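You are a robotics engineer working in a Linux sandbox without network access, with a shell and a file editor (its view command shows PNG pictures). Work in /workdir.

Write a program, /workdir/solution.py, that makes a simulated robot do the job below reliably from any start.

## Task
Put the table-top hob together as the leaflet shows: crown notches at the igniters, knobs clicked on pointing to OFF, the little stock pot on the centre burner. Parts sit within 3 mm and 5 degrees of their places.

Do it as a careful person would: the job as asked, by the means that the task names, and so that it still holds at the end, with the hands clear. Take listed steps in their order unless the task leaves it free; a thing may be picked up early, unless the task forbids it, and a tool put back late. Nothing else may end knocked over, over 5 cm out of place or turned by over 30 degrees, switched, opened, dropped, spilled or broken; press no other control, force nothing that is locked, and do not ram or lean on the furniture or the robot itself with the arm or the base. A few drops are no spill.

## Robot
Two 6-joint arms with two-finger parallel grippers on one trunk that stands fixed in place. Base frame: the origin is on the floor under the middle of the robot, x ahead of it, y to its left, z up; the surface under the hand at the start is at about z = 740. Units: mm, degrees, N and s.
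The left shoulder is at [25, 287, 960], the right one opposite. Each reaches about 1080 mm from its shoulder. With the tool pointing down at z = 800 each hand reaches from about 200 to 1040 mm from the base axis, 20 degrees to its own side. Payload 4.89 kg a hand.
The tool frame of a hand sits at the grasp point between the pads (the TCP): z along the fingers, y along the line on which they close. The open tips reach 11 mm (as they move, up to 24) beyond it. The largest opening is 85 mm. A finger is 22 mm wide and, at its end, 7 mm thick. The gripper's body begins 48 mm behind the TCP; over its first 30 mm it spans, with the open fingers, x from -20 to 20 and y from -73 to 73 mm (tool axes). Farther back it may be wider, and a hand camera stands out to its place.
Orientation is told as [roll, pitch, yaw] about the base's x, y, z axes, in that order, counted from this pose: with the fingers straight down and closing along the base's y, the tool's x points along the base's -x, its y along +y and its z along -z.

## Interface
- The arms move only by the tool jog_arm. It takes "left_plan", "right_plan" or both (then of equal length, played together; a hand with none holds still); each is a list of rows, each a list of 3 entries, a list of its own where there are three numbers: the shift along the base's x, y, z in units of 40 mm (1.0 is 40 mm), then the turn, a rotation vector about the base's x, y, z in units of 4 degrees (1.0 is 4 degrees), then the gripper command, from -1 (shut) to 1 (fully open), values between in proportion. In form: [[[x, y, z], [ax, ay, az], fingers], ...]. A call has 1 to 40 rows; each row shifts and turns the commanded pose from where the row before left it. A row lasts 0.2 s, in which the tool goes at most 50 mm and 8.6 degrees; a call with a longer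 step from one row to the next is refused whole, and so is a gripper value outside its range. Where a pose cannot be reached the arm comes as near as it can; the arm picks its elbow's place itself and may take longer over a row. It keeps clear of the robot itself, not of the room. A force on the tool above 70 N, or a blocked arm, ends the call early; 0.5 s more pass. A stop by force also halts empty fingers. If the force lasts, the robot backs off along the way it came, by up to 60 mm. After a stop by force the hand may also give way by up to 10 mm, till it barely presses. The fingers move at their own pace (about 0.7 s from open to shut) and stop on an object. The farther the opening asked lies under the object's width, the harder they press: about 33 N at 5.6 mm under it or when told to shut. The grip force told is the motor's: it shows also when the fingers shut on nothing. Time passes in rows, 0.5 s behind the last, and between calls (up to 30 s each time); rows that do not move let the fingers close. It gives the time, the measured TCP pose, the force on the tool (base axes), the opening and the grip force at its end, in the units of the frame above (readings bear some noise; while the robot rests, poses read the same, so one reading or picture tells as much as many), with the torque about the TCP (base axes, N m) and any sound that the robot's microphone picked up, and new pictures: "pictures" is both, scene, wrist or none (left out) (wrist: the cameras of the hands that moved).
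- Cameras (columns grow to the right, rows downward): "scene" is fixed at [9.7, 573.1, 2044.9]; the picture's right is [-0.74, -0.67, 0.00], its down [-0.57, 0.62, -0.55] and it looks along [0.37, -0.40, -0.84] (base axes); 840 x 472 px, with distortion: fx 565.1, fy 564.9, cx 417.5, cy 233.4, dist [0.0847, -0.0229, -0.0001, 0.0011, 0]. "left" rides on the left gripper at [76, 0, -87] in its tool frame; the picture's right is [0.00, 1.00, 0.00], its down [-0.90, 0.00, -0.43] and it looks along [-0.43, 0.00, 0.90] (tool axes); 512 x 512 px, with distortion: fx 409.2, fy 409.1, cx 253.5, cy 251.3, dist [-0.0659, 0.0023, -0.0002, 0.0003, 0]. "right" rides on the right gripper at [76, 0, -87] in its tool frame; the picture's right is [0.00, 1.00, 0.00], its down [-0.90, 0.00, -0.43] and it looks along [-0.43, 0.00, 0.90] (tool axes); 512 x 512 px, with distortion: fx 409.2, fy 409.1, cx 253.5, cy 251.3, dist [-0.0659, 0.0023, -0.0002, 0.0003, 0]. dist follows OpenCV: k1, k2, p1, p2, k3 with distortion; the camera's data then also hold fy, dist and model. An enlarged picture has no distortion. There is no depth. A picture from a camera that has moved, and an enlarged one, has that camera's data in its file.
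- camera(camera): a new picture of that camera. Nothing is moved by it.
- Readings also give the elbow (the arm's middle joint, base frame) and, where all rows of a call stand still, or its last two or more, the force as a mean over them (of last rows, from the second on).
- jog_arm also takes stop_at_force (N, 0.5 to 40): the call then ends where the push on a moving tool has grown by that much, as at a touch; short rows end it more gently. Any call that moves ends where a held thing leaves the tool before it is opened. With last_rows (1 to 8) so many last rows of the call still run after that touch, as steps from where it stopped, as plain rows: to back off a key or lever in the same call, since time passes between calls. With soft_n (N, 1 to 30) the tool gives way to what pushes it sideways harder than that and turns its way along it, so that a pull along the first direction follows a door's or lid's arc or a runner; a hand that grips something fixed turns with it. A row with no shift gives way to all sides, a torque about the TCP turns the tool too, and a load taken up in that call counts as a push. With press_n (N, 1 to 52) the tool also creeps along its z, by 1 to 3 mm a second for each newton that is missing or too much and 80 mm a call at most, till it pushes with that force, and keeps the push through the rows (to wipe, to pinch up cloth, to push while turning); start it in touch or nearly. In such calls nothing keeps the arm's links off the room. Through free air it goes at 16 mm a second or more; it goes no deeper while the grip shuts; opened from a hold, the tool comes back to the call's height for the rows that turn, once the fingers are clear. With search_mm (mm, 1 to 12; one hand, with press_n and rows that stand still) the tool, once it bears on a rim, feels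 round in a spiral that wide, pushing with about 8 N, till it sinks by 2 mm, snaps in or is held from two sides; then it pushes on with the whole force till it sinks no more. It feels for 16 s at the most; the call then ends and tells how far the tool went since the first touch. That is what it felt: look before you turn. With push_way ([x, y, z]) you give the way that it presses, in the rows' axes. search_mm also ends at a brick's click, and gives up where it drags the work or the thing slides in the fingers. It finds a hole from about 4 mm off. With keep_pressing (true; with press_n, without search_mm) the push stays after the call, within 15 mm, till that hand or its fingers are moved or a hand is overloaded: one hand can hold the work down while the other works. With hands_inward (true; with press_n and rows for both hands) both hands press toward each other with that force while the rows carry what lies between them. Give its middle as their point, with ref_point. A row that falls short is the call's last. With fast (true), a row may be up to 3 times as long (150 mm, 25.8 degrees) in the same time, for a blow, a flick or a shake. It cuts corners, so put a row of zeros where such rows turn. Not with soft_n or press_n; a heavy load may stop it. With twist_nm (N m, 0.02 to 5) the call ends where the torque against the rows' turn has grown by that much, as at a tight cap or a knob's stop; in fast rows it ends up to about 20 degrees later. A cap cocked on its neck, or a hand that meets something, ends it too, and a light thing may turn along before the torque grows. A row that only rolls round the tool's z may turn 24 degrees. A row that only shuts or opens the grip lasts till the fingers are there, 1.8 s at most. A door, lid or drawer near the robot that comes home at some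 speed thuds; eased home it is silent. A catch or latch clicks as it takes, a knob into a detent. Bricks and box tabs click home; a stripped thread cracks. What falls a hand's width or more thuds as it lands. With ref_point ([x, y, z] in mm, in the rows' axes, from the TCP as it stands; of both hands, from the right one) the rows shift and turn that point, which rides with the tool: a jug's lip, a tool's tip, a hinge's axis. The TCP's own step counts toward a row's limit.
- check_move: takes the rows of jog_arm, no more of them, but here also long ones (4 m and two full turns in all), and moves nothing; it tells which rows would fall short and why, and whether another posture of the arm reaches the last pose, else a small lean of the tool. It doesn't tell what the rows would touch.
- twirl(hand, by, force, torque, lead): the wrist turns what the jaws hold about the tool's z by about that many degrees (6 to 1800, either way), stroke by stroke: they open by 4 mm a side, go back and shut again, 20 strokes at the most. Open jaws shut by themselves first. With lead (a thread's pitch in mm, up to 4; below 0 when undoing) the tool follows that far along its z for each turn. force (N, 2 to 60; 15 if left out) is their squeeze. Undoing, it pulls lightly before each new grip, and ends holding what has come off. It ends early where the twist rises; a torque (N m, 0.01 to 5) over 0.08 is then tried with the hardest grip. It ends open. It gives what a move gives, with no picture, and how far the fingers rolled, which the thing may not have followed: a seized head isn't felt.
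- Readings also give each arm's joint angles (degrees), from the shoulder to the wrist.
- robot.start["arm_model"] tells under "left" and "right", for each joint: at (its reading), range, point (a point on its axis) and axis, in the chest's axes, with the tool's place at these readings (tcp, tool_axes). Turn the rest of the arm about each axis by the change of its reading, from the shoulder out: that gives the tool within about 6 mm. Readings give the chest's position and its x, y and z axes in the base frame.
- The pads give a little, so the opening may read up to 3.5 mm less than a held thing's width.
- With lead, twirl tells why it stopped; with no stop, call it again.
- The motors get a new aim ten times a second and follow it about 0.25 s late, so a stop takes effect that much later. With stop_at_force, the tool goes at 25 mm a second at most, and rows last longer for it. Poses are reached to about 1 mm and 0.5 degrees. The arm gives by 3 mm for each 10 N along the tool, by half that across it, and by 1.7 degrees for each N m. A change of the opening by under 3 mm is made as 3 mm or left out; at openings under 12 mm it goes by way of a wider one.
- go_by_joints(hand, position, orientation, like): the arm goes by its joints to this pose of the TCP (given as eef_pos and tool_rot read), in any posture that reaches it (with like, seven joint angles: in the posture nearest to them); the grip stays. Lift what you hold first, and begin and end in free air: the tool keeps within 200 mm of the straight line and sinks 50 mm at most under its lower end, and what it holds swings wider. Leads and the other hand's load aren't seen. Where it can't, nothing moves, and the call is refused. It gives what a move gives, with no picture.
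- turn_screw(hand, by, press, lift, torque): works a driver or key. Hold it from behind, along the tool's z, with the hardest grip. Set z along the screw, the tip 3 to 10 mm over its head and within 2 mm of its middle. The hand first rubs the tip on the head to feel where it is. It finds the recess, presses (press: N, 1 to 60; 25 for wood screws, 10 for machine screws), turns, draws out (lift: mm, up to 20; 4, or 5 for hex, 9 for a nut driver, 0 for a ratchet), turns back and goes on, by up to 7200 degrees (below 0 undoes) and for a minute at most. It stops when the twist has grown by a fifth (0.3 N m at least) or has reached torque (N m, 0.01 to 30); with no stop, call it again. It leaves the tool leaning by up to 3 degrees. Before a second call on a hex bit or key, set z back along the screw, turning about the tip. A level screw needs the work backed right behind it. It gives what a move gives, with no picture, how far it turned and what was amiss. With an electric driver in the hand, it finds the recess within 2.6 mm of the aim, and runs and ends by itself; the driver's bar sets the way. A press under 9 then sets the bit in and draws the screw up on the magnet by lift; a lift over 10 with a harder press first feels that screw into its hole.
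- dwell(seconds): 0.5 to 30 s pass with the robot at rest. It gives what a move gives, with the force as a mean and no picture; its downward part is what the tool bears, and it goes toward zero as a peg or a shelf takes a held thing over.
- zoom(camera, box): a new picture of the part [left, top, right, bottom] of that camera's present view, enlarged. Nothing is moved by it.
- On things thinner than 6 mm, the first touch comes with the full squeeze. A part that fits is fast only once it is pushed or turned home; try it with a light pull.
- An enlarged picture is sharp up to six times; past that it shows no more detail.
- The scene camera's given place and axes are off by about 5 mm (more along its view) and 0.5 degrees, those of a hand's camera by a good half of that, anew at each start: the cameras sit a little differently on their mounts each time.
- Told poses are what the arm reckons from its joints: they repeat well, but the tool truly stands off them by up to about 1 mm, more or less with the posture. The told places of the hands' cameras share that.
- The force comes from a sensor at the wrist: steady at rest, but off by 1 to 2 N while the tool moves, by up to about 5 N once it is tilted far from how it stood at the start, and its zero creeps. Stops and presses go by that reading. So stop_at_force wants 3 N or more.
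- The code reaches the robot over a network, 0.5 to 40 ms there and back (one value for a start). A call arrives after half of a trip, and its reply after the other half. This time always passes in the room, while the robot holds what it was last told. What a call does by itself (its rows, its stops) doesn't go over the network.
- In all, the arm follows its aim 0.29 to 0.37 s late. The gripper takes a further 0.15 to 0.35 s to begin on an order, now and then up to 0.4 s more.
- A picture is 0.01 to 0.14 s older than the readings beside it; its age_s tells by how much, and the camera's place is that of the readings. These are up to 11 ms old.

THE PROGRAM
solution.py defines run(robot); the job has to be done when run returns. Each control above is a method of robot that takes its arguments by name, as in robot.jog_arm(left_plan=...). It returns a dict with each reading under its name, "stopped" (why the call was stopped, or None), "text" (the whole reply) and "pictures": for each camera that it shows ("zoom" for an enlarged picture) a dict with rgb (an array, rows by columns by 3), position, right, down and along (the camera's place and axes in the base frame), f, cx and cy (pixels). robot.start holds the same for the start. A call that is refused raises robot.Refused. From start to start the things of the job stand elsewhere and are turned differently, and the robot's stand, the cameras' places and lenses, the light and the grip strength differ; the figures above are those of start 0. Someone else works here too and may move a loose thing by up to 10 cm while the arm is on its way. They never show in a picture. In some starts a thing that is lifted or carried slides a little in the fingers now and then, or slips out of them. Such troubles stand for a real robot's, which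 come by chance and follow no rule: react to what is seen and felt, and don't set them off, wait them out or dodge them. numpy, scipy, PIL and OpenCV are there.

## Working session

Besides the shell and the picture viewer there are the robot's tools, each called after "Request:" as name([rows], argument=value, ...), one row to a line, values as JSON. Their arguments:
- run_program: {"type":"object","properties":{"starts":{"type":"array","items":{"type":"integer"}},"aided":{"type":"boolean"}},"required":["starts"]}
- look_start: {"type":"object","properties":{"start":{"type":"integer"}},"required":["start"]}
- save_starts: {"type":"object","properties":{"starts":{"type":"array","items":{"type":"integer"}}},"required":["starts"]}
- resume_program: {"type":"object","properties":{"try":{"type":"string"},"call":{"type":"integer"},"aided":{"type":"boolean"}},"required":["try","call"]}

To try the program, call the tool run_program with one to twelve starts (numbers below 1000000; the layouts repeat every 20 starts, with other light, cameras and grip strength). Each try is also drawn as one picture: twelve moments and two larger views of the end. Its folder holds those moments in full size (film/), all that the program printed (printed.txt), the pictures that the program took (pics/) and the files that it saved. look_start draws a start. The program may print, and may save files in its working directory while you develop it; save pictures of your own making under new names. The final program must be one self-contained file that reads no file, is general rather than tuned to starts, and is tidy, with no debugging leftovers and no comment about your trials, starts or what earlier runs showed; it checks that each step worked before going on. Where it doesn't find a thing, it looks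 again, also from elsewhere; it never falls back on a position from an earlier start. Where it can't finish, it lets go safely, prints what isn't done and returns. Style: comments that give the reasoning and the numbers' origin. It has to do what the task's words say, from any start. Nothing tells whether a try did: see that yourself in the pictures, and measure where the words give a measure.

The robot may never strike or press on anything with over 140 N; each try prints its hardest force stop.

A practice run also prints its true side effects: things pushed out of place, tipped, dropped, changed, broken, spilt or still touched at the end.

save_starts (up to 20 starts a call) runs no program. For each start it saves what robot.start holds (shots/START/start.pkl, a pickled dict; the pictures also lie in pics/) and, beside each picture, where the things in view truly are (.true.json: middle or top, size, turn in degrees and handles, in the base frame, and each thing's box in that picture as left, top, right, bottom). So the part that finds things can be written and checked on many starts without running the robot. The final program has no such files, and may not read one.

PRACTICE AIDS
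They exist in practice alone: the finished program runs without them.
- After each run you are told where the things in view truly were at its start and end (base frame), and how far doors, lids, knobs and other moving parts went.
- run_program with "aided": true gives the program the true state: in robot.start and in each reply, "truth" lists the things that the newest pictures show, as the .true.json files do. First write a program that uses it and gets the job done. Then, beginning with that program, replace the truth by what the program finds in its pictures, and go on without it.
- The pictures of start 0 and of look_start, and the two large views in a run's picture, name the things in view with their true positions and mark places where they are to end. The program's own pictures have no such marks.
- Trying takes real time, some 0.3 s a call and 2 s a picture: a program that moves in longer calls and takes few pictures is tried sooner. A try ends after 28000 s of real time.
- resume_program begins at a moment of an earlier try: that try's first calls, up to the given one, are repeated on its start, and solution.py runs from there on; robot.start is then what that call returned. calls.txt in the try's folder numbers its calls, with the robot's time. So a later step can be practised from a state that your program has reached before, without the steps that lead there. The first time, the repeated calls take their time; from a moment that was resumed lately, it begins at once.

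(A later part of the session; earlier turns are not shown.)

```bash
cd /workdir && cat src/a_geom.py src/b_parts.py
```

```text
import collections
import contextlib
import copy
import functools
import itertools

import cv2
import numpy as np
from scipy.spatial.transform import Rotation

# ---------------------------------------------------------------- poses (4 x 4 matrices)


def pose(at=(0, 0, 0), yaw=0.0, pitch=0.0, roll=0.0):
    out = np.eye(4)
    out[:3, :3] = Rotation.from_euler("xyz", [roll, pitch, yaw], degrees=True).as_matrix()
    out[:3, 3] = at
    return out


def nudge(change):
    """The pose for a shift (mm) and a rotation vector (degrees), six numbers in all."""
    out = np.eye(4)
    out[:3, :3] = Rotation.from_rotvec(change[3:], degrees=True).as_matrix()
    out[:3, 3] = change[:3]
    return out


def shifted(where, by):
    """The pose moved along the base's axes."""
    return pose(by) @ where


def inverse(where):
    return np.linalg.inv(where)


def apply(where, points):
    return np.asarray(points, float) @ where[:3, :3].T + where[:3, 3]


def turn_between(start, end):
    return Rotation.from_matrix(end[:3, :3] @ start[:3, :3].T).as_rotvec(degrees=True)


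def yaw_of(where):
    return np.degrees(np.arctan2(where[1, 0] - where[0, 1], where[0, 0] + where[1, 1]))


def tilt_of(where):
    return np.degrees(np.arccos(np.clip(where[2, 2], -1, 1)))


def wrap(angle, period=360.0):
    return (angle + period / 2) % period - period / 2


def apart(a, b):
    """Level distance between two poses."""
    return float(np.hypot(*(a[:2, 3] - b[:2, 3])))


def grid(*axes):
    return np.stack(np.meshgrid(*axes, indexing="ij"), -1).reshape(-1, len(axes)).astype(float)


def span(reach, step):
    """Values from -reach to reach with zero among them."""
    count = int(round(reach / step))
    return np.arange(-count, count + 1) * step


# ---------------------------------------------------------------- shapes


class Shape:
    """A rigid thing: points on its sharp edges, solids that hide them, and the room it takes."""

    def __init__(self):
        self.points = np.zeros((0, 3))
        self.tangents = np.zeros((0, 3))
        self.solids = []  # functions that tell which points lie inside
        self.columns = []  # functions that tell how far points lie beside or over the thing
        self.radius = self.top = 0.0
        self.key = None  # the few edges that tell which way a nearly round thing is turned

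    def edge(self, points, tangents):
        self.points = np.vstack([self.points, points])
        self.tangents = np.vstack([self.tangents, np.broadcast_to(tangents, np.shape(points))])
        return self

    def line(self, start, end, step=3.0):
        start, way = np.array(start, float), np.subtract(end, start)
        length = np.linalg.norm(way)
        count = max(2, int(length / step))
        return self.edge(start + np.outer((np.arange(count) + 0.5) / count, way), way / length)

    def circle(self, radius, z, at=(0, 0), gap=0.0):
        """A level circle, left open by gap mm to either side of the +x direction."""
        count = int(np.clip(4 * radius, 32, 140))
        angle = (np.arange(count) + 0.5) * 2 * np.pi / count
        angle = angle[(np.cos(angle) < 0) | (radius * np.abs(np.sin(angle)) >= gap)]
        cos, sin, zero = np.cos(angle), np.sin(angle), 0 * angle
        return self.edge(np.c_[at[0] + radius * cos, at[1] + radius * sin, z + zero],
                         np.c_[-sin, cos, zero])

    def body(self, inside, column, radius, top):
        self.solids.append(inside)
        self.columns.append(column)
        self.radius, self.top = max(self.radius, radius), max(self.top, top)
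        return self

    def lathe(self, outline, at=(0, 0)):
        """A turned solid with this (radius, height) outline."""
        outline = np.array(outline, float)
        mask = np.zeros(np.ceil(outline.max(0)[::-1] * 5).astype(int) + 2, np.uint8)
        cv2.fillPoly(mask, [np.round(outline * 5).astype(np.int32)], 1)
        mask = cv2.erode(mask, np.ones((3, 3), np.uint8))
        ends = np.stack([outline, np.roll(outline, 1, 0)])
        inner, (outer, top) = ends[..., 0].min(0), ends.max(0).T

        def radius_of(points):
            return np.hypot(points[..., 0] - at[0], points[..., 1] - at[1])

        def inside(points):
            row = np.clip(np.round(points[..., 2] * 5), -1, mask.shape[0] - 1).astype(int)
            col = np.minimum(np.round(radius_of(points) * 5), mask.shape[1] - 1).astype(int)
            return mask[row, col] > 0

        def column(points):
            radius = radius_of(points)[:, None]
            return np.maximum(np.maximum(inner - radius, radius - outer), points[:, 2:] - top).min(1)

        return self.body(inside, column, np.hypot(*at) + outer.max(), top.max())

    def block(self, corner, other):
        low, high = np.minimum(corner, other), np.maximum(corner, other)
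        return self.body(lambda p: ((p > low + 0.2) & (p < high - 0.2)).all(-1),
                         lambda p: np.maximum((low - p)[:, :2].max(1), (p - high).max(1)),
                         np.hypot(*np.maximum(-low, high)[:2]), high[2])

    def slab(self, corners, top):
        """A flat convex solid with these corners, listed anticlockwise."""
        sides = np.roll(corners, -1, 0) - corners
        normals = sides[:, ::-1] * [1, -1] / np.linalg.norm(sides, axis=1, keepdims=True)

        def column(points):
            beside = (points[..., :2] @ normals.T - (normals * corners).sum(1)).max(-1)
            return np.maximum(beside, points[..., 2] - top)

        return self.body(lambda p: column(p) < -0.2, column, np.hypot(*corners.T).max(), top)

    def add(self, other, where=np.eye(4), edges=True):
        """Takes in another shape that stands upright at the given pose."""
        if edges:
            self.edge(apply(where, other.points), other.tangents @ where[:3, :3].T)
        back = inverse(where)
        for inside, column in zip(other.solids, other.columns):
            self.body(lambda p, test=inside: test(apply(back, p)),
                      lambda p, test=column: test(apply(back, p)),
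                      other.radius + np.hypot(*where[:2, 3]), other.top + where[2, 3])
        return self

    def only(self, keep):
        """The same shape with some of its edge points."""
        other = copy.copy(self)
        other.points, other.tangents = self.points[keep], self.tangents[keep]
        return other

    def thinned(self, most):
        return self.only(np.linspace(0, len(self.points) - 1, min(most, len(self.points))).astype(int))

    def keyed(self, first):
        self.key = self.only(slice(first, None))
        return self

    def seen_from(self, eye):
        """Which edge points have a free line of sight to the eye (given in the shape's frame)."""
        ways = eye - self.points
        ways /= np.linalg.norm(ways, axis=1, keepdims=True)
        rise = self.top - min(self.points[:, 2].min(), 0)
        steps = np.arange(0.6, 1.0 + rise / max(np.median(ways[:, 2]), 0.4), 0.8)
        rays = self.points[:, None] + ways[:, None] * steps[:, None]
        free = np.ones(len(ways), bool)
        for inside in self.solids:
            free[free] = ~inside(rays[free]).any(1)
        return free

    def gaps(self, points, most=30.0):
        """How far each point is from the thing. The hand comes from above, so overhangs count as solid."""
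        gaps = np.full(len(points), most)
        near = np.flatnonzero((np.hypot(points[:, 0], points[:, 1]) < self.radius + most)
                              & (points[:, 2] < self.top + most) & (points[:, 2] > -PLATE - 1))
        for column in self.columns if len(near) else ():
            gaps[near] = np.minimum(gaps[near], column(points[near]))
        return gaps


# ---------------------------------------------------------------- the kit
# All sizes are mm, measured in enlarged hand-camera pictures. A part's frame lies in the middle of
# its foot, with z up and x toward its notch or pointer. The hob's frame lies on its plate at the
# centre burner, with x toward the igniters and y toward the small burner.

TABLE = 740.0
TRAY = 9.0  # the felt lies this far over the table
PLATE = 63.0  # and the hob's plate this far
PITCH = 167.0  # from burner to burner, and from spindle to spindle
PANEL = -145.0  # x of the spindles
NOTCH = 5.3  # half the width of a crown's notch


def cup(radius, bore, height, at=(0, 0)):
    """A burner's cup: a tube with a 4 x 3 mm cone at its foot and a 1 mm lead-in."""
    rims = [(radius + 4, 0), (radius, 3.1), (radius, height), (bore + 1, height), (bore, height - 1)]
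    shape = Shape().lathe(rims + [(bore, 0)], at)
    for r, z in rims:
        shape.circle(r, z, at)
    return shape


def collar():
    """The black collar with the spindle on it."""
    rims = [(11.95, 0), (11.95, 7.8), (11, 8.8), (2, 19)]
    shape = Shape().lathe([(0, 0)] + rims[:3] + [(3, 8.8), (3, 17.5), (2, 19), (0, 19)])
    for r, z in rims:
        shape.circle(r, z)
    return shape


def bar(shape, corner, other, lower_edges=True, step=4.0):
    """Adds a level bar and its long edges."""
    (x0, y0, z0), (x1, y1, z1) = corner, other
    for z in (z0, z1) if lower_edges else (z1,):
        if abs(x1 - x0) > abs(y1 - y0):
            shape.line((x0, y0, z), (x1, y0, z), step).line((x0, y1, z), (x1, y1, z), step)
        else:
            shape.line((x0, y0, z), (x0, y1, z), step).line((x1, y0, z), (x1, y1, z), step)
    return shape.block(corner, other)


CUPS = {"small": (19, 14, 10, (0, PITCH)), "medium": (24, 19, 10, (0, -PITCH)),
        "big": (45, 40, 10, (0, 0)), "inner": (14, 9, 15, (0, 0))}
RAILS = [((-105, -250, 0), (-101.3, 250, 6)), ((101, -250, 0), (112, 250, 6))] + [
    ((-101, side * inner, 0), (101, side * outer, 6))
    for side in (-1, 1) for inner, outer in ((91, 94.8), (238.6, 250))]
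SPINDLES = [pose((PANEL, side * PITCH, 0)) for side in (1, 0, -1)]


def hob_shape():
    shape = Shape().block((-177.5, -250, -PLATE), (112, 250, 0))
    for name, (radius, _, _, (x, y)) in CUPS.items():
        shape.add(cup(*CUPS[name]))
        if name != "inner":
            shape.lathe([(0, 0), (2.5, 0), (2.5, 18.5), (0, 18.5)], (x + radius + 6, y))  # the igniter
    for where in SPINDLES:
        shape.add(collar(), where)
    for rail in RAILS:
        bar(shape, *rail, step=10.0)
    return shape.line((-177.5, -245, 0), (-177.5, 245, 0), 8.0)


def pocket(y):
    """The rails round the grate whose middle is at this y, and the collar before them."""
    shape = Shape().add(collar(), SPINDLES[1])
    for corner, other in RAILS:
        bar(shape, np.subtract(corner, (0, y, 0)), np.subtract(other, (0, y, 0)), step=2.0)
    return shape.only(np.abs(shape.points[:, 1]) < 100)


def leaflet_shape():
    """The room to leave for the leaflet, which leans back by 30 degrees behind the grates."""
    shape = Shape()
    for rise in range(0, 300, 50):
        shape.block((365 + 0.55 * rise, -260, -PLATE), (600, 260, rise + 50 - PLATE))
    return shape


def crown_shape(spigot, bore, head, skirt=None, recess=None):
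    """A 19 mm high crown: 6 mm of spigot, then the skirt with its notch, then the head."""
    mouth = recess or bore
    outer = [(skirt, 5.8), (skirt, 8), (head, 9.2)] if skirt else [(head, 6)]
    top = [(head - 0.15, 18.8), (mouth + 1, 19), (mouth, 18)]
    floor = [(recess, 10), (bore, 10)] if recess else []
    shape = Shape().lathe([(bore, 0), (spigot, 0), (spigot, 6)] + outer + top + floor)
    for r, z in outer:
        shape.circle(r, z, gap=NOTCH + 0.5 if skirt else 0)
    for r, z in top + floor[1:] + [(bore, 0)]:
        shape.circle(r, z)
    first = len(shape.points)
    for y in (-NOTCH, NOTCH) if skirt else ():
        shape.line((np.sqrt(head**2 - y**2) + 0.7, y, 9), (np.sqrt(skirt**2 - y**2) - 0.3, y, 8), 0.4)
    return shape.keyed(first) if skirt else shape


def cover_shape(radius, spigot, hole=0.0):
    """A cover: 6 mm of spigot under a slightly domed disc."""
    rims = [(radius - 0.15, 5.9), (radius, 10.7)] + ([(hole, 10.9), (hole, 0.4)] if hole else [])
    shape = Shape().lathe([(hole, 0), (spigot, 0), (spigot, 6)] + rims[:2] + [(hole, 11.2)])
    for r, z in rims:
        shape.circle(r, z)
    return shape


def bezel_shape():
    """No edge at the foot: the wall mirrors whatever it stands on."""
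    rims = [(22.5, 5.8), (21, 8), (12.45, 8), (12.45, 0.9)]
    shape = Shape().lathe([(22.5, 0)] + rims)
    for r, z in rims:
        shape.circle(r, z)
    return shape


def knob_shape():
    """A ribbed drum under a blade, whose +x half bears the dark pointer."""
    rims = [(18, 1), (18, 13), (15, 18)]
    shape = Shape().lathe([(0, 0), (17, 0)] + rims + [(0, 18)]).block((-17, -5, 17), (17, 5, 30))
    for r, z in rims:
        shape.circle(r, z)
    for angle in np.arange(16) * 22.5:
        rib = pose(yaw=angle)
        shape.edge(apply(rib, [(19, 0, 13)]), rib[:3, 1])
    for side in (-1, 1):
        shape.line((-15, side * 5, 29), (15, side * 5, 29), 1.5)
        shape.line((side * 16.9, -4, 29), (side * 16.9, 4, 29), 1.0)
        shape.line((-13, side * 5, 18), (13, side * 5, 18), 2.0)
    mark = [(1, -1.8, 30.5), (15.3, -1.8, 30.5), (15.3, 1.8, 30.5), (1, 1.8, 30.5)]
    first = len(shape.points)
    for start, end in zip(mark, mark[1:] + mark[:1]):
        shape.line(start, end, 0.7)
    return shape.keyed(first)


def rings(*circles):
    shape = Shape()
    for radius, z in circles:
        shape.circle(radius, z)
    return shape


def knob_flanks():
    """The edges that a knob shows when it lies on its side: foot, bore, ribs and the blade's corners."""
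    shape = rings((17, 0), (3.2, 0))
    for angle, y in grid(np.arange(16) * 22.5, (-0.9, 0.9)):
        shape.line(*apply(pose(yaw=angle), [(18.8, y, 2), (18.8, y, 13)]), 2.0)
    for x, y in grid((-16.9, 16.9), (-4.9, 4.9)):
        shape.line((x, y, 18), (x, y, 29), 1.0)
    return shape


def grate_bars(half, tip):
    """The frame's four bars and the four raised fingers, as pairs of corners."""
    frame, fingers = [], []
    for s in (-1, 1):
        frame += [((-98.7, s * (half - 7.3), 13.5), (98.7, s * (half - 0.2), 22.4)),
                  ((s * 91.5, 7.3 - half, 13.5), (s * 98.7, half - 7.3, 22.4))]
        fingers += [((s * tip, -3.1, 38), (s * 93.7, 3.1, 44.5)),
                    ((-3.1, s * tip, 38), (3.1, s * (half - 4.8), 44.5))]
    return frame, fingers


def grate_shape(half, tip, ringed):
    shape = Shape()
    frame, fingers = grate_bars(half, tip)
    for corners in frame:
        bar(shape, *corners)
    for corners in fingers:
        bar(shape, *corners, lower_edges=False, step=2.5)
    for s in (-tip, tip):
        shape.line((s, -2, 44.5), (s, 2, 44.5), 1.0).line((-2, s, 44.5), (2, s, 44.5), 1.0)
    for s in (-1, 1):  # the posts under the fingers
        shape.block((s * 86, -3.1, 22), (s * 98.3, 3.1, 39))
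        shape.block((-3.1, s * (half - 13), 22), (3.1, s * (half - 0.5), 39))
    if ringed:
        rims = [(66.2, 32.8), (72.3, 32.8), (72.3, 41.1), (66.2, 41.1)]
        shape.lathe(rims)
        for r, z in rims:
            shape.circle(r, z)
    return shape


def pot_shape():
    """Edges only at the rim, the floor and the handles: the wall mirrors the room."""
    rims = [(74.8, 3.4), (78.7, 124.8), (73.4, 121.9), (72, 4)]
    shape = Shape().lathe([(0, 0), (72, 0), (74.7, 3.4), (74.7, 120), (78.6, 124.8), (77, 126),
                           (73.4, 121.9), (73.4, 4), (0, 2)])
    for r, z in rims:
        shape.circle(r, z)
    first = len(shape.points)
    for side in (-1, 1):
        shape.block((-16, side * 103, 108), (16, side * 109, 114))
        for x in (-28, 28):
            shape.block((x - 3, side * 72, 101), (x + 3, side * 98, 107))
        for edge in (-3.4, 3.4):
            shape.line((-13, side * 106 + edge, 111), (13, side * 106 + edge, 111), 1.5)
            for x in (-28, 28):
                shape.line((x + edge, side * 80, 103), (x + edge, side * 93, 104.5), 1.5)
    return shape.keyed(first)


# Where fingers take a part: it is width thick between them, with their tips at one of the spots,
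# which may be swung round its axis by each of the yaws. A second best hold has a cost, and with a
# cant the hand leans away from the part's axis by so many degrees.
Hold = collections.namedtuple("Hold", "width spots yaws cost cant", defaults=(range(0, 360, 15), 0, 0))


class Kind:
    """A sort of part.

    period is the turn after which it looks the same (0 for any). Its colour shows from above on the
    circle skin (radius, height), and the edges in sole show only when it has fallen over. Then it
    is taken with the hold on_side or on_head.
    """

    def __init__(self, name, shape, period, holds, colour=None, skin=None, sole=None, on_side=None, on_head=None):
        self.name, self.shape, self.period, self.colour = name, shape, period, colour
        self.holds, self.on_side, self.on_head = holds, on_side, on_head
        self.skin = Shape().circle(*skin).points if skin else None
        self.large = shape.radius > 80
        self.fallen = Shape().add(shape).add(sole or Shape())

    def outline(self, where):
        return self.fallen if toppled(where) else self.shape


def toppled(where):
    return tilt_of(where) > 50


def across(width, z, **more):
    return Hold(width, [(0, 0, z)], **more)


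def by_wall(width, radius, z, **more):
    return Hold(width, [(0, radius, z), (0, -radius, z)], **more)


def crown(name, spigot, bore, head, skirt, recess, hold):
    """Upside down it is taken by the spigot, since the skirt is in the way of the head."""
    on_head = across(2 * spigot, 1) if recess else by_wall(spigot - bore, (spigot + bore) / 2, 1)
    return Kind(name, crown_shape(spigot, bore, head, skirt, recess), 360, [hold], "brass",
                ((head + (recess or bore) + 1) / 2, 19), rings((spigot, 0), (spigot, 6)), on_head=on_head)


def cover(name, radius, spigot, *holds, hole=0.0):
    on_head = holds[0]._replace(spots=[(x, y, 6.5) for x, y, _ in holds[0].spots])
    return Kind(name, cover_shape(radius, spigot, hole), 0, holds, "black", (radius - (9 if hole else 5), 11),
                rings((spigot - 0.2, 0), (spigot + 0.5, 0.8), (spigot + 0.5, 5.8)), on_head=on_head)


def grate(name, half, tip, ringed, cost):
    """Taken between a raised finger's tip and the frame, so that the squeeze itself holds it level.

    The inner pad stays 2 mm over the covers; the hand is canted till the outer one is 13.5 mm lower.
    A level hand on the finger's two ends needs less room but relies on friction: that has a cost.
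    """
    holds = [by_wall(98.1 - tip, (98.1 + tip) / 2, 30.5, yaws=(90, 270), cost=cost)]
    for frame, yaws in ((98.7, (90, 270)), (half - 0.2, (0, 180))):
        slope = 13.5 / (frame - tip + 3)
        inner = tip + 0.3 - 13.8 * slope  # the pad reaches 13.8 mm under the tip's top corner
        holds.append(by_wall(np.hypot(frame - inner, 13.5), (frame + inner) / 2, 23.3, yaws=yaws,
                             cant=np.degrees(np.arctan(slope))))
    return Kind(name, grate_shape(half, tip, ringed), 180, holds)


# The tips stay 2 mm over a crown's skirt. On the inner crown and the two middle covers they stay
# high, so that the fingers clear what is already there.
BIG_CROWN = crown("big crown", 39, 34, 49, 56, None, by_wall(16, 41, 11.5))
MEDIUM_CROWN = crown("medium crown", 18, 14.5, 26.9, 32.5, 21, across(53.6, 11.5))
SMALL_CROWN = crown("small crown", 13, 9.5, 21.9, 29, 16, across(43.6, 11.5))
INNER_CROWN = Kind("inner crown", crown_shape(8, 4.5, 16.5, recess=11), 0, [across(33.2, 10.5)], "brass",
                   (14, 19), rings((8, 0), (8, 6)), across(33.2, 9), across(33.2, 13))
RING_COVER = cover("ring cover", 51, 33, by_wall(22, 40, 5.8), hole=30)
INNER_COVER = cover("inner cover", 19, 10, across(38, 6))
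MEDIUM_COVER = cover("medium cover", 29, 20, across(57.6, 2), across(57.6, 6, cost=8))
SMALL_COVER = cover("small cover", 24, 15, across(48, 2), across(48, 6, cost=8))
CENTRE_GRATE = grate("centre grate", 89, 37.4, True, 25)  # 7 N
SIDE_GRATE = grate("side grate", 70, 34.3, False, 3)  # 4 N
BEZEL = Kind("bezel", bezel_shape(), 0, [across(45.4, 1.2), across(45.4, 3, cost=8)], "steel", (17, 8),
             rings((22.5, 0), (13.3, 0)), on_head=across(45.4, 3.3))
KNOB = Kind("knob", knob_shape(), 360, [across(10, 19.5, yaws=(0, 180)), across(34, 19.5, yaws=(90, 270), cost=8)],
            "brass", (12, 20), knob_flanks(), on_side=across(37.5, 5))
# The pot's lip stands out 4 mm, so a pad that lies on lip and wall over 32 mm leans by 7 degrees.
POT = Kind("pot", pot_shape(), 180,
           [by_wall(6.5, 71.5, 93, cant=7, yaws=[side + swing for side in (90, 270) for swing in span(40, 20)])])


class Seat:
    """Where a part belongs on the hob, and the landmark under it that shows the exact spot."""

    def __init__(self, name, kind, at, *landmarks):
        self.name, self.kind, self.at = name, kind, at
        self.landmark = Shape() if landmarks else None
        for shape, height in landmarks:
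            self.landmark.add(shape, pose((0, 0, height - at[2, 3])))
        self.thing = None


def seats():
    """In the leaflet's order. A spigot sinks 6 mm into the cup or crown under it."""
    crowns, covers = [], []
    for size, crown, cover in (("big", BIG_CROWN, RING_COVER), ("inner", INNER_CROWN, INNER_COVER),
                               ("medium", MEDIUM_CROWN, MEDIUM_COVER), ("small", SMALL_CROWN, SMALL_COVER)):
        radius, bore, height, (x, y) = CUPS[size]
        crowns.append(Seat(crown.name, crown, pose((x, y, height - 6)), (cup(radius, bore, height), 0)))
        covers.append(Seat(cover.name, cover, pose((x, y, height + 7)), (crown.shape, height - 6)))
    sides = (("middle", 0), ("left", PITCH), ("right", -PITCH))  # the middle grate needs room at its sides
    return (crowns + covers
            + [Seat(side + " grate", SIDE_GRATE if y else CENTRE_GRATE, pose((0, y, 0)), (pocket(y), 0))
               for side, y in sides]
            + [Seat(side + " bezel", BEZEL, pose((PANEL, y, 0)), (collar(), 0)) for side, y in sides]
            + [Seat(side + " knob", KNOB, pose((PANEL, y, 9)), (collar(), 0), (BEZEL.shape, 0))
               for side, y in sides]
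            + [Seat("pot", POT, pose((0, 0, 45)))])
```

```bash
cd /workdir && cat src/c_vision.py src/d_arm.py src/e_find.py
```

```text
# ---------------------------------------------------------------- seeing


class View:
    """An enlarged (so undistorted) picture, with the camera's pose and colours corrected."""

    def __init__(self, picture, mount, gains):
        self.rgb = (picture["rgb"] * gains).astype(np.float32)
        self.size = np.array(self.rgb.shape[1::-1])
        self.f, self.centre = picture["f"], np.array([picture["cx"], picture["cy"]])
        self.told = np.eye(4)
        axes = np.column_stack([picture[key] for key in ("right", "down", "along")])
        self.told[:3, :3] = Rotation.from_matrix(axes).as_matrix()
        self.told[:3, 3] = picture["position"]
        self.pose = self.told @ mount
        self.smooth = cv2.GaussianBlur(self.rgb, (0, 0), 0.9)
        self.blocked = np.zeros(self.rgb.shape[:2], np.uint8)
        self.maps = {}

    def project(self, points, camera=None):
        local = apply(inverse(self.pose if camera is None else camera), points)
        return self.f * local[..., :2] / np.maximum(local[..., 2:], 1.0) + self.centre

    def on_level(self, pixels, z):
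        """The points at height z that these pixels show."""
        rays = np.c_[(pixels - self.centre) / self.f, np.ones(len(pixels))] @ self.pose[:3, :3].T
        return self.pose[:3, 3] + rays * (z - self.pose[2, 3]) / np.minimum(rays[:, 2:], -0.1)

    def scale(self, point):
        """Pixels per mm at that point."""
        return self.f / max(apply(inverse(self.pose), point)[2], 1.0)

    def cover(self, points):
        """Marks the outline of these points as hidden, with 3 pixels to spare."""
        pixels = self.project(points)
        pixels = pixels[(np.abs(pixels) < 30000).all(1)]  # the rest are beside or behind the camera
        if len(pixels):
            hull = cv2.convexHull(pixels.astype(np.int32))
            cv2.fillConvexPoly(self.blocked, hull, 1)
            cv2.polylines(self.blocked, [hull], True, 1, 7)

    def discount(self, shape, where):
        """Marks the edges of a known thing as hidden, so that they can't pass for another's."""
        _, pixels, normals = self.edges_of(shape, where)
        scale = self.scale(where[:3, 3])
        along = normals[:, ::-1] * [1, -1] * 5 * scale  # its points are up to 10 mm apart
        strokes = np.round(np.stack([pixels - along, pixels + along], 1)).astype(np.int32)
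        cv2.polylines(self.blocked, list(strokes), False, 1, int(np.clip(2 * scale, 3, 9)))

    def frames(self, pixels):
        return ((pixels > 3) & (pixels < self.size - 4)).all(-1)

    def shows(self, pixels):
        inside = self.frames(pixels)
        col, row = np.moveaxis(np.where(inside[..., None], pixels, 0).astype(int), -1, 0)
        return inside & (self.blocked[row, col] == 0)

    def sample(self, pixels):
        return cv2.remap(self.smooth, pixels.astype(np.float32), None, cv2.INTER_LINEAR,
                         borderMode=cv2.BORDER_REPLICATE)

    def colours(self, points):
        """The colours at those of the points that the picture shows."""
        pixels = self.project(points)
        return self.sample(pixels[None])[0][self.shows(pixels)]

    def edges_of(self, shape, where):
        """The shape's edge points that this picture shows: their indices, pixels and normals."""
        pixels = self.project(apply(where, shape.points))
        keep = self.shows(pixels)
        if keep.any():
            keep[keep] = shape.only(keep).seen_from(apply(inverse(where), self.pose[:3, 3]))
        way = self.project(apply(where, shape.points + 0.1 * shape.tangents)) - pixels
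        normals = way[:, ::-1] * [1, -1] / (np.linalg.norm(way, axis=1, keepdims=True) + 1e-9)
        return np.flatnonzero(keep), pixels[keep], normals[keep]

    def crossings(self, pixels, normals, reach):
        """Edges met along each normal within reach pixels: offsets and strengths (0 to 1)."""
        offsets = span(reach + 2, 1.0)
        strip = self.sample(pixels[:, None] + normals[:, None] * offsets[:, None])
        slope = np.linalg.norm(strip[:, 2:] - strip[:, :-2], axis=2) / 2
        before, at, after = slope[:, :-2], slope[:, 1:-1], slope[:, 2:]
        peak = (at > before) & (at >= after)
        fine = 0.5 * (before - after) / np.minimum(before - 2 * at + after, -1e-6)
        # Contrast counts against the brightness there, so that black on dark felt is an edge too.
        contrast = at / (strip[:, 2:-2].mean(2) + 40)
        return offsets[2:-2] + np.clip(fine, -0.5, 0.5), peak * contrast**2 / (contrast**2 + 0.05**2)

    def edge_maps(self, spread):
        """For each of 8 directions, how strong an edge of that direction lies within spread pixels."""
        if spread not in self.maps:
            blur = max(0.9, 0.45 * spread)
            image = np.log(cv2.GaussianBlur(self.rgb, (0, 0), blur) + 25)
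            dx = cv2.Sobel(image, cv2.CV_32F, 1, 0) * (blur / 8)
            dy = cv2.Sobel(image, cv2.CV_32F, 0, 1) * (blur / 8)
            cos2, sin2 = (dx * dx - dy * dy).sum(2), (2 * dx * dy).sum(2)
            power = np.hypot(cos2, sin2) + 1e-9
            strength = power / (power + 0.035**2) * (self.blocked == 0)
            disc = cv2.getStructuringElement(cv2.MORPH_ELLIPSE, (2 * spread + 1,) * 2)
            maps = []
            for angle in np.arange(8) * np.pi / 4:
                match = np.maximum(cos2 * np.cos(angle) + sin2 * np.sin(angle), 0) / power
                maps.append(cv2.dilate(np.round(250 * match**3 * strength).astype(np.uint8), disc))
            self.maps[spread] = np.array(maps)
        return self.maps[spread]


def scan(shape, view, poses, shifts, step, most=70):
    """Edge match (0 to 1) of the shape for each of the poses with each of the shifts."""
    maps = view.edge_maps(int(0.55 * step * view.scale(poses[0][:3, 3])))
    free = np.pad(view.blocked[1:-1, 1:-1] == 0, 1).ravel()
    to_camera = inverse(view.pose)
    moves = (to_camera[:3, :3] @ shifts.T).astype(np.float32)
    some = shape.thinned(2 * most)
    scores = np.zeros((len(poses), len(shifts)), np.float32)
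    for score, where in zip(scores, poses):
        seen = some.seen_from(apply(inverse(where), view.pose[:3, 3]))
        points = apply(where, some.points[seen])
        way = view.project(points + some.tangents[seen] @ where[:3, :3].T) - view.project(points)
        bins = np.round(np.arctan2(-way[:, 0], way[:, 1]) * 8 / np.pi).astype(int) % 8
        x, y, depth = apply(to_camera, points).T.astype(np.float32)[..., None] + moves[:, None]
        scale = np.float32(view.f) / depth
        col = np.clip(x * scale + np.float32(view.centre[0] + 0.5), 0, view.size[0] - 1).astype(np.int32)
        row = np.clip(y * scale + np.float32(view.centre[1] + 0.5), 0, view.size[1] - 1).astype(np.int32)
        index = row * np.int32(view.size[0]) + col
        shown = free[index]
        total = (maps.ravel()[index + bins[:, None] * free.size] * shown).sum(0) / 250
        # What is out of sight doesn't count against a place, as long as half of the shape shows.
        score[:] = total / np.maximum(shown.sum(0), max(0.5 * len(points), 1))
    return scores


def fit(shape, where, views, loose, reach=1.5, mount_loose=(0,) * 6):
    """Pulls the shape's edges onto those in the pictures.

    loose tells how far the pose may give along and about the shape's own axes (mm, degrees), and
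    reach how far off its edges may be at first. With mount_loose the camera's place on the hand
    gives too, and the views are corrected. Returns the pose and the share of edges found.
    """
    loose = np.r_[loose, mount_loose].astype(float)
    axes = np.eye(12)[loose > 0]
    hold = np.diag(loose[loose > 0] ** -2)
    start, cameras, change = where, [view.pose for view in views], np.zeros(len(axes))

    def pixels_at(view, camera, points, change):
        full = change @ axes
        return view.project(apply(start @ nudge(full[:6]), points), camera @ nudge(full[6:]))

    for widths in ((1.0, 0.7, 0.5, 0.35), (0.35, 0.25, 0.15, 0.1, 0.0, 0.0, 0.0)):
        base, sights = change.copy(), []
        for view, camera in zip(views, cameras):
            index, pixels, normals = view.edges_of(shape, where)
            if len(index) < 12:
                continue
            pixel_reach = reach * view.scale(where[:3, 3])
            moved = [pixels_at(view, camera, shape.points[index], base + 0.01 * axis)
                     for axis in np.eye(len(axes))]
            slopes = ((np.array(moved) - pixels) * normals).sum(2).T / 0.01
            found = view.crossings(pixels, normals, 2 * widths[0] * pixel_reach + 3)
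            sights.append((slopes, pixel_reach, *found))
        if not sights:
            return start, 0.0
        for width in widths:
            matrix, pull, hits = hold.copy(), -hold @ change, []
            for slopes, pixel_reach, offsets, strengths in sights:
                sigma = max(width * pixel_reach, 0.8)
                misses = offsets - (slopes @ (change - base))[:, None]
                weights = strengths * np.exp(-0.5 * (misses / sigma) ** 2)
                hits.append((strengths * (np.abs(misses) < 1.3)).max(1))
                # The 0.15 lets an edge that isn't there count as missing.
                weights /= (weights.sum(1, keepdims=True) + 0.15) * sigma**2
                matrix += slopes.T @ (weights.sum(1)[:, None] * slopes)
                pull += slopes.T @ (weights * misses).sum(1)
            change = change + np.linalg.solve(matrix, pull)
        where = start @ nudge((change @ axes)[:6])
        for view, camera in zip(views, cameras):
            view.pose = camera @ nudge((change @ axes)[6:])
    return where, float(np.concatenate(hits).mean())


# ---------------------------------------------------------------- the arms
# A hand's frame lies at the TCP and is the one its tool_rot tells: z runs up the gripper, y along
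# the closing line, and the camera stands out toward -x.

LENS = pose((-76, 0, 87), pitch=-25.5) @ pose(yaw=90, roll=180)  # the camera in the hand's frame
FULL = 85.0  # widest opening
STILL = (np.zeros(3), np.zeros(3))


class Hitch(Exception):
    """A step didn't go as it was meant to."""


def tip_depth(opening):
    """How far the tips reach past the TCP: 11 mm when open, and they swing on 57.5 mm links."""
    return np.sqrt(57.5**2 - (opening / 2 - 5.6) ** 2) - 33.2


def hand_boxes(opening):
    """The fingers and the rest of the gripper as boxes (x, y and z ranges)."""
    half, tip = opening / 2, -tip_depth(opening)
    finger = [((-11, 11), (half, half + 7), (tip, tip + 38)),  # pad
              ((-7.5, 7.5), (half + 7, half + 14), (tip + 7, tip + 40)),  # its back
              ((-15, 15), (half - 1, half + 33), (tip + 38, tip + 62)),  # knuckle
              ((-20, 20), (half, max(half + 33, 62)), (tip + 46, 95))]  # links
    other = [(x, (-y[1], -y[0]), z) for x, y, z in finger]
    body = [((-20, 20), (-45, 45), (48, 150)),
            ((-43, 59), (-43, 43), (65, 150)),  # from here on with 5 mm to spare
            ((-101, -43), (-20, 20), (63, 115)),  # camera
            ((-65, 65), (-65, 65), (150, 330))]  # wrist
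    return finger + other, body


@functools.cache
def hand_points(opening, step):
    """Points on the gripper's surface, step mm apart at the tips and farther apart higher up."""
    points = []
    for box in sum(hand_boxes(opening), []):
        across = step if box[2][0] < 0 else step * max(2.5, box[2][0] / 25)
        axes = [np.linspace(low, high, 2 + int((high - low) / size))
                for (low, high), size in zip(box, (across, across, 3 * across))]
        block = grid(*axes)
        points.append(block[(np.abs(block[:, :, None] - np.array(box)) < 1e-6).any((1, 2))])
    return np.vstack(points)


def viewpoint(point, distance, yaw, tilt):
    """The hand's pose that aims its camera at the point, tilted from straight down."""
    return pose(point, yaw, -tilt) @ pose((0, 0, distance), yaw=90, roll=180) @ inverse(LENS)


class Arm:
    """One arm with its camera. Every move is reckoned from the measured pose."""

    def __init__(self, robot, side):
        self.robot, self.side = robot, side
        self.sign = 1 if side == "left" else -1
        self.mount = np.eye(4)  # how the camera sits off its told place
        self.gains = np.ones(3)  # and what takes out its colour cast
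        self.hob = None  # where this arm finds the hob; the two differ by up to a millimetre
        self.order = FULL  # the opening asked for
        self.load = None  # the thing in the fingers
        self.width = None  # how thick it is between them
        self.held = None  # its pose in the hand's frame
        self.origin = None  # and the hand's pose when it was taken up
        self.take_in(robot.start)
        model = robot.start["arm_model"][side]
        point, axis = np.array(model["point"]), np.array(model["axis"])
        flat = point - np.outer(point @ axis[1], axis[1])  # the joints in the arm's own plane
        self.base = np.array(robot.start["chest position"]) + point[0]
        self.offset = (point[6] - point[0]) @ axis[1]
        self.links = np.linalg.norm(flat[[3, 4, 6]] - flat[[1, 3, 4]], axis=1)
        self.hand = np.linalg.norm(model["tcp"] - point[6]) + 100  # 100 mm to the wrist's centre
        self.links[2] = np.linalg.norm(np.cross(point[6] - point[5], axis[6]))

    def take_in(self, reply):
        roll, pitch, yaw = reply[self.side + "_tool_rot"]
        self.at = pose(reply[self.side + "_eef_pos"], yaw, pitch, roll)
        self.opening = reply[self.side + "_grip_width"]
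        self.reply = reply
        return reply

    def posture(self, where):
        """For the elbow-up posture: heading of the arm's plane, wrist roll, and spare reach."""
        wrist = where[:3, 3] + self.hand * where[:3, 2] - self.base
        radius = max(np.hypot(*wrist[:2]), abs(self.offset) + 1)
        heading = np.arctan2(wrist[1], wrist[0]) - np.arcsin(self.offset / radius)
        across = np.array([-np.sin(heading), np.cos(heading), 0])
        outward = np.cross(across, where[:3, 2])
        outward /= np.linalg.norm(outward)
        stretch = np.linalg.norm(wrist - self.links[2] * outward - self.offset * across)
        roll = np.arctan2(-outward @ where[:3, 1], outward @ where[:3, 0])
        # Under 170 mm the elbow is folded to its stop; within 330 mm the wrist meets the other shoulder.
        neighbour = np.hypot(wrist[0], wrist[1] + 2 * self.base[1])
        spare = min(self.links[:2].sum() - stretch, stretch - 170, neighbour - 330)
        return np.degrees(heading), np.degrees(roll), spare

    def reaches(self, where, spare=8.0):
        """The last joint ends at 175 degrees, and a nearly straight elbow moves badly."""
        _, roll, left_over = self.posture(where)
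        return abs(roll) < 170 - spare and left_over > spare

    def spin(self, start, end):
        """The turn about the hand's axis between two poses, the way round that the wrist can go."""
        return sum(self.posture(end)[:2]) - sum(self.posture(start)[:2])

    def steps(self, start, end, stride):
        """Poses along a straight line, eased in and out."""
        spin = self.spin(start, end)
        rest = turn_between(start, end @ pose(yaw=-spin))
        way = end[:3, 3] - start[:3, 3]
        rows = max(np.linalg.norm(way) / stride, (abs(spin) + np.linalg.norm(rest)) / 8.0)
        count = int(np.ceil(rows)) + (2 if rows > 1 else 0) or 1
        pace = np.minimum(np.minimum(np.arange(count), np.arange(count)[::-1]) + 1, 3)
        poses = []
        for share in np.cumsum(pace) / pace.sum():
            where = nudge(np.r_[0, 0, 0, share * rest]) @ start @ pose(yaw=share * spin)
            where[:3, 3] = start[:3, 3] + share * way
            poses.append(where)
        return poses

    def jog(self, rows, **options):
        plan = [[[float(v) / 40 for v in shift], [float(v) / 4 for v in turn],
                 float(np.clip(2 * self.order / FULL - 1, -1, 1))] for shift, turn in rows]
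        try:
            return self.take_in(self.robot.jog_arm(**{self.side + "_plan": plan}, pictures="none", **options))
        except self.robot.Refused as refusal:
            raise Hitch(f"the move was refused ({refusal})") from None

    def feel(self, *targets, stride=45.0, **options):
        """Through these poses in turn. Returns why it was stopped, or None."""
        poses = [self.at]
        for target in targets:
            if target is targets[-1] or not np.allclose(target, poses[-1], atol=0.01):
                # A row of rest, since the arm runs 0.3 s behind and would cut the corner.
                poses += self.steps(poses[-1], target, stride) + [target]
        rows = [(b[:3, 3] - a[:3, 3], turn_between(a, b)) for a, b in zip(poses, poses[1:])]
        for first in range(0, len(rows), 40):
            stopped = self.jog(rows[first:first + 40], **options)["stopped"]
            if stopped:
                return stopped
        return None

    def move(self, *targets, **options):
        """The same where nothing should be in the way. After a press the aim lags, hence two goes."""
        for way in (targets, targets[-1:]):
            stopped = self.feel(*way, **options)
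            if stopped:
                raise Hitch(stopped)
            if self.miss(way[-1]) < 4:
                return
        raise Hitch("the hand fell short")

    def miss(self, target):
        return np.linalg.norm(self.at[:3, 3] - target[:3, 3])

    def rise(self, by, **options):
        """Straight up or down, till something stops it."""
        return self.feel(shifted(self.at, (0, 0, by)), **options)

    def grip(self, opening):
        self.order = opening
        self.jog([STILL] * 2)

    def picture(self, point, radius):
        """An enlarged picture that shows radius mm around the point, with the fingers masked."""
        lens = self.robot.start["pictures"][self.side]
        x, y, depth = apply(inverse(self.at @ LENS @ self.mount), point)
        side = lens["rgb"].shape[0]
        half = np.clip(lens["f"] * radius / max(depth, 1.0), side / 12, side / 2)  # sharp to 6 times
        middle = np.array([lens["cx"], lens["cy"]]) + lens["f"] * np.array([x, y]) / max(depth, 1.0)
        corner = np.round(np.clip(middle - half, 0, side - int(2 * half))).astype(int)
        box = [int(v) for v in (*corner, *(corner + int(2 * half)))]
        view = View(self.robot.zoom(camera=self.side, box=box)["pictures"]["zoom"], self.mount, self.gains)
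        for ranges in hand_boxes(self.opening)[0]:
            view.cover(apply(self.at, grid(*ranges)))
        return view

    def close_up(self, kind, where):
        """At 4 to 5 pixels a millimetre, which is as true as the shapes are."""
        middle = apply(where, (0, 0, kind.shape.top / 2))
        view = self.picture(middle, max(55, 1.2 * kind.shape.radius))
        if middle[2] < TABLE + PLATE - 10:  # the hob may hide some of it
            view.cover(apply(self.hob, grid(np.linspace(-177.5, 112, 9), span(250, 25), [0])))
        return view


# ---------------------------------------------------------------- finding the parts

STEEL = np.array([122.0, 109.0, 98.0])  # the hob's plate in a middling camera; pictures are scaled to this


def coloured(rgb, colour):
    """Which pixels could be of that colour. Brass and steel are white where they mirror a lamp."""
    red, green, blue = np.moveaxis(rgb, -1, 0)
    if colour == "felt":
        return (green > 1.05 * red) & (green > 1.15 * blue) & (green > 25)
    warm = red > 0.93 * green
    if colour == "black":
        return warm & (red < 90) & (blue > 0.33 * red)
    if colour == "brass":
        return warm & (red > 40) & ((blue < 0.42 * red) | (red > 180))
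    return warm & (red > 55) & (blue > 0.52 * red)


def colour_share(kind, view, where, shifts=np.zeros((1, 3))):
    """For each shift, the share of the part's top that has the right colour."""
    if kind.colour is None:
        return np.ones(len(shifts))
    pixels = view.project(apply(where, kind.skin[::4]) + shifts[:, None])
    col, row = np.moveaxis(np.clip(pixels + 0.5, 0, view.size - 1).astype(int), -1, 0)
    shown = view.shows(pixels)
    right = coloured(view.smooth, kind.colour)[row, col] & shown
    return (right.sum(1) + 0.5) / (shown.sum(1) + 0.5)


def colour_match(kind, views, where):
    """1 if most of the part has the right colour. Out of level, only brass does: the rest mirror the room."""
    if kind.colour and toppled(where):
        where = where @ pose((0, 0, kind.shape.top / 2 - kind.skin[0, 2]))  # its top can't be seen
    share = np.mean([colour_share(kind, view, where) for view in views])
    return np.clip(1.4 * share, 0.85 * (tilt_of(where) > 10 and kind.colour != "brass"), 1.0)


def exposure(kind, views, where):
    """1 if the pictures could show enough of a part in this pose for its support to mean something."""
    shape = kind.outline(where)
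    whole = sum(shape.seen_from(apply(inverse(where), view.pose[:3, 3])).sum() for view in views)
    return min(1.0, sum(len(view.edges_of(shape, where)[0]) for view in views) / (0.45 * whole + 1))


def leanings(least, most, step):
    """Leaning every way by these angles, evenly spread."""
    return [nudge(np.r_[0, 0, 0, pose(yaw=way)[:3, 0] * tilt]) for tilt in np.arange(least, most + 1, step)
            for way in np.linspace(0, 360, 1 + int(320 * np.sin(np.radians(tilt)) / step), endpoint=False)]


def candidates(kind, view, places, step, count, lost):
    """The best few of these places for a part, roughly posed; lost is where it was before it fell."""
    places = places[view.frames(view.project(places))]
    if not len(places):
        return []
    middle = places.mean(0)
    turn = {KNOB: 30}.get(kind, 4 if kind.large else 360)
    poses = [pose(middle, yaw) for yaw in np.arange(0, 180, turn)]
    shares = colour_share(kind, view, poses[0], places - middle)
    if lost and kind.large:  # it may lean on the hob, but it turns little as it falls
        poses += [pose(middle) @ lean @ pose(yaw=yaw_of(lost.at) + yaw)
                  for lean in leanings(10, 30, 10) for yaw in span(20, 5)]
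    if lost and kind.colour == "black":  # a cover's flat underside mirrors the lamps
        shares = np.maximum(shares, 0.8)
    places, shares = places[shares > 0.4], shares[shares > 0.4]
    scores = scan(kind.shape, view, poses, places - middle, step) * shares
    best, found = scores.max(0), []
    while len(found) < count and best.max(initial=0) > 0.25:
        index = best.argmax()
        found.append(shifted(poses[scores[:, index].argmax()], places[index] - middle))
        best[np.hypot(*(places - places[index])[:, :2].T) < 0.6 * kind.shape.radius] = 0
    return found


def at_depth(kind, rough, views):
    """Slides a guess along the first picture's line of sight till the second picture agrees."""
    ray = apply(rough, (0, 0, kind.shape.top / 2)) - views[0].pose[:3, 3]
    shifts = np.outer(span(40, 2), ray / np.linalg.norm(ray))[:, None] + grid(span(4, 2), span(4, 2), [0])
    shifts = shifts.reshape(-1, 3)
    return shifted(rough, shifts[sum(scan(kind.shape, view, [rough], shifts, 3) for view in views).argmax()])


def refine(kind, rough, views, slack, leans):
    """The pose of a part whose middle is within slack mm of rough's, and that has one of the leans to it."""
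    middle = pose((0, 0, kind.shape.top / 2))
    shape = kind.outline(rough @ leans[0])
    step = np.clip(slack / 3, 1.0 / views[0].scale(rough[:3, 3]), 2.5)
    shifts = grid(span(slack, step), span(slack, step), span(slack, 1.5 * step))
    yaws = span(5, 1.25) if kind.large else np.arange(0, 180, 15) if kind is KNOB else [0]
    poses = [rough @ middle @ lean @ pose(yaw=yaw) @ inverse(middle) for lean in leans for yaw in yaws]
    scores = sum(scan(shape, view, poses, shifts, step) for view in views)
    best = scores.max(1)
    tries = []
    for index in {best[:len(yaws)].argmax(), *np.argsort(-best)[:1 + min(len(leans) // 10, 5)]}:
        where = shifted(poses[index], shifts[scores[index].argmax()])
        give = 2 if kind.large else 4
        loose = (step, step, step, give, give, give if kind.period else 0)
        tries.append(fit(shape, where, views, loose, max(step, 1.5)))
    # Most parts lie flat, so a lean has to show in the edges.
    where, support = max(tries, key=lambda tried: tried[1] - 0.002 * min(tilt_of(tried[0]), 30))
    if kind.shape.key:
        marks = shape if toppled(where) else kind.shape.key
        poses = [where @ pose(yaw=yaw) for yaw in np.arange(0, 360, 100 / kind.shape.radius / 2)]
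        scores = sum(scan(marks, view, poses, np.zeros((1, 3)), 0.8) for view in views)
        where, support = fit(shape, poses[scores.argmax()], views, (1, 1, 1, 2, 2, 3), 1.0)
    return where, support * colour_match(kind, views, where) * exposure(kind, views, where)


def evidence(kind, views, where, support):
    """How many more edge points are found than chance would give, to weigh poses that show unlike edges."""
    return (support - 0.25) * sum(len(view.edges_of(kind.outline(where), where)[0]) for view in views)


def felt_patches(view):
    """The trays, as far as this picture shows them; their 4 mm rims are taken in."""
    mask = (coloured(view.smooth, "felt") & (view.blocked == 0)).astype(np.uint8)
    mask = cv2.morphologyEx(mask, cv2.MORPH_OPEN, np.ones((5, 5), np.uint8))
    patches = []
    for contour in cv2.findContours(mask, cv2.RETR_EXTERNAL, cv2.CHAIN_APPROX_SIMPLE)[0]:
        if cv2.contourArea(contour) > 3000:
            corners = view.on_level(contour[:, 0], TABLE + TRAY)[:, None, :2] + grid((-4, 4), (-4, 4))
            hull = cv2.convexHull(corners.reshape(-1, 2).astype(np.float32))
            patches.append(Shape().slab(cv2.approxPolyDP(hull, 1.0, True)[:, 0], TABLE + TRAY + 1))
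    return patches
```

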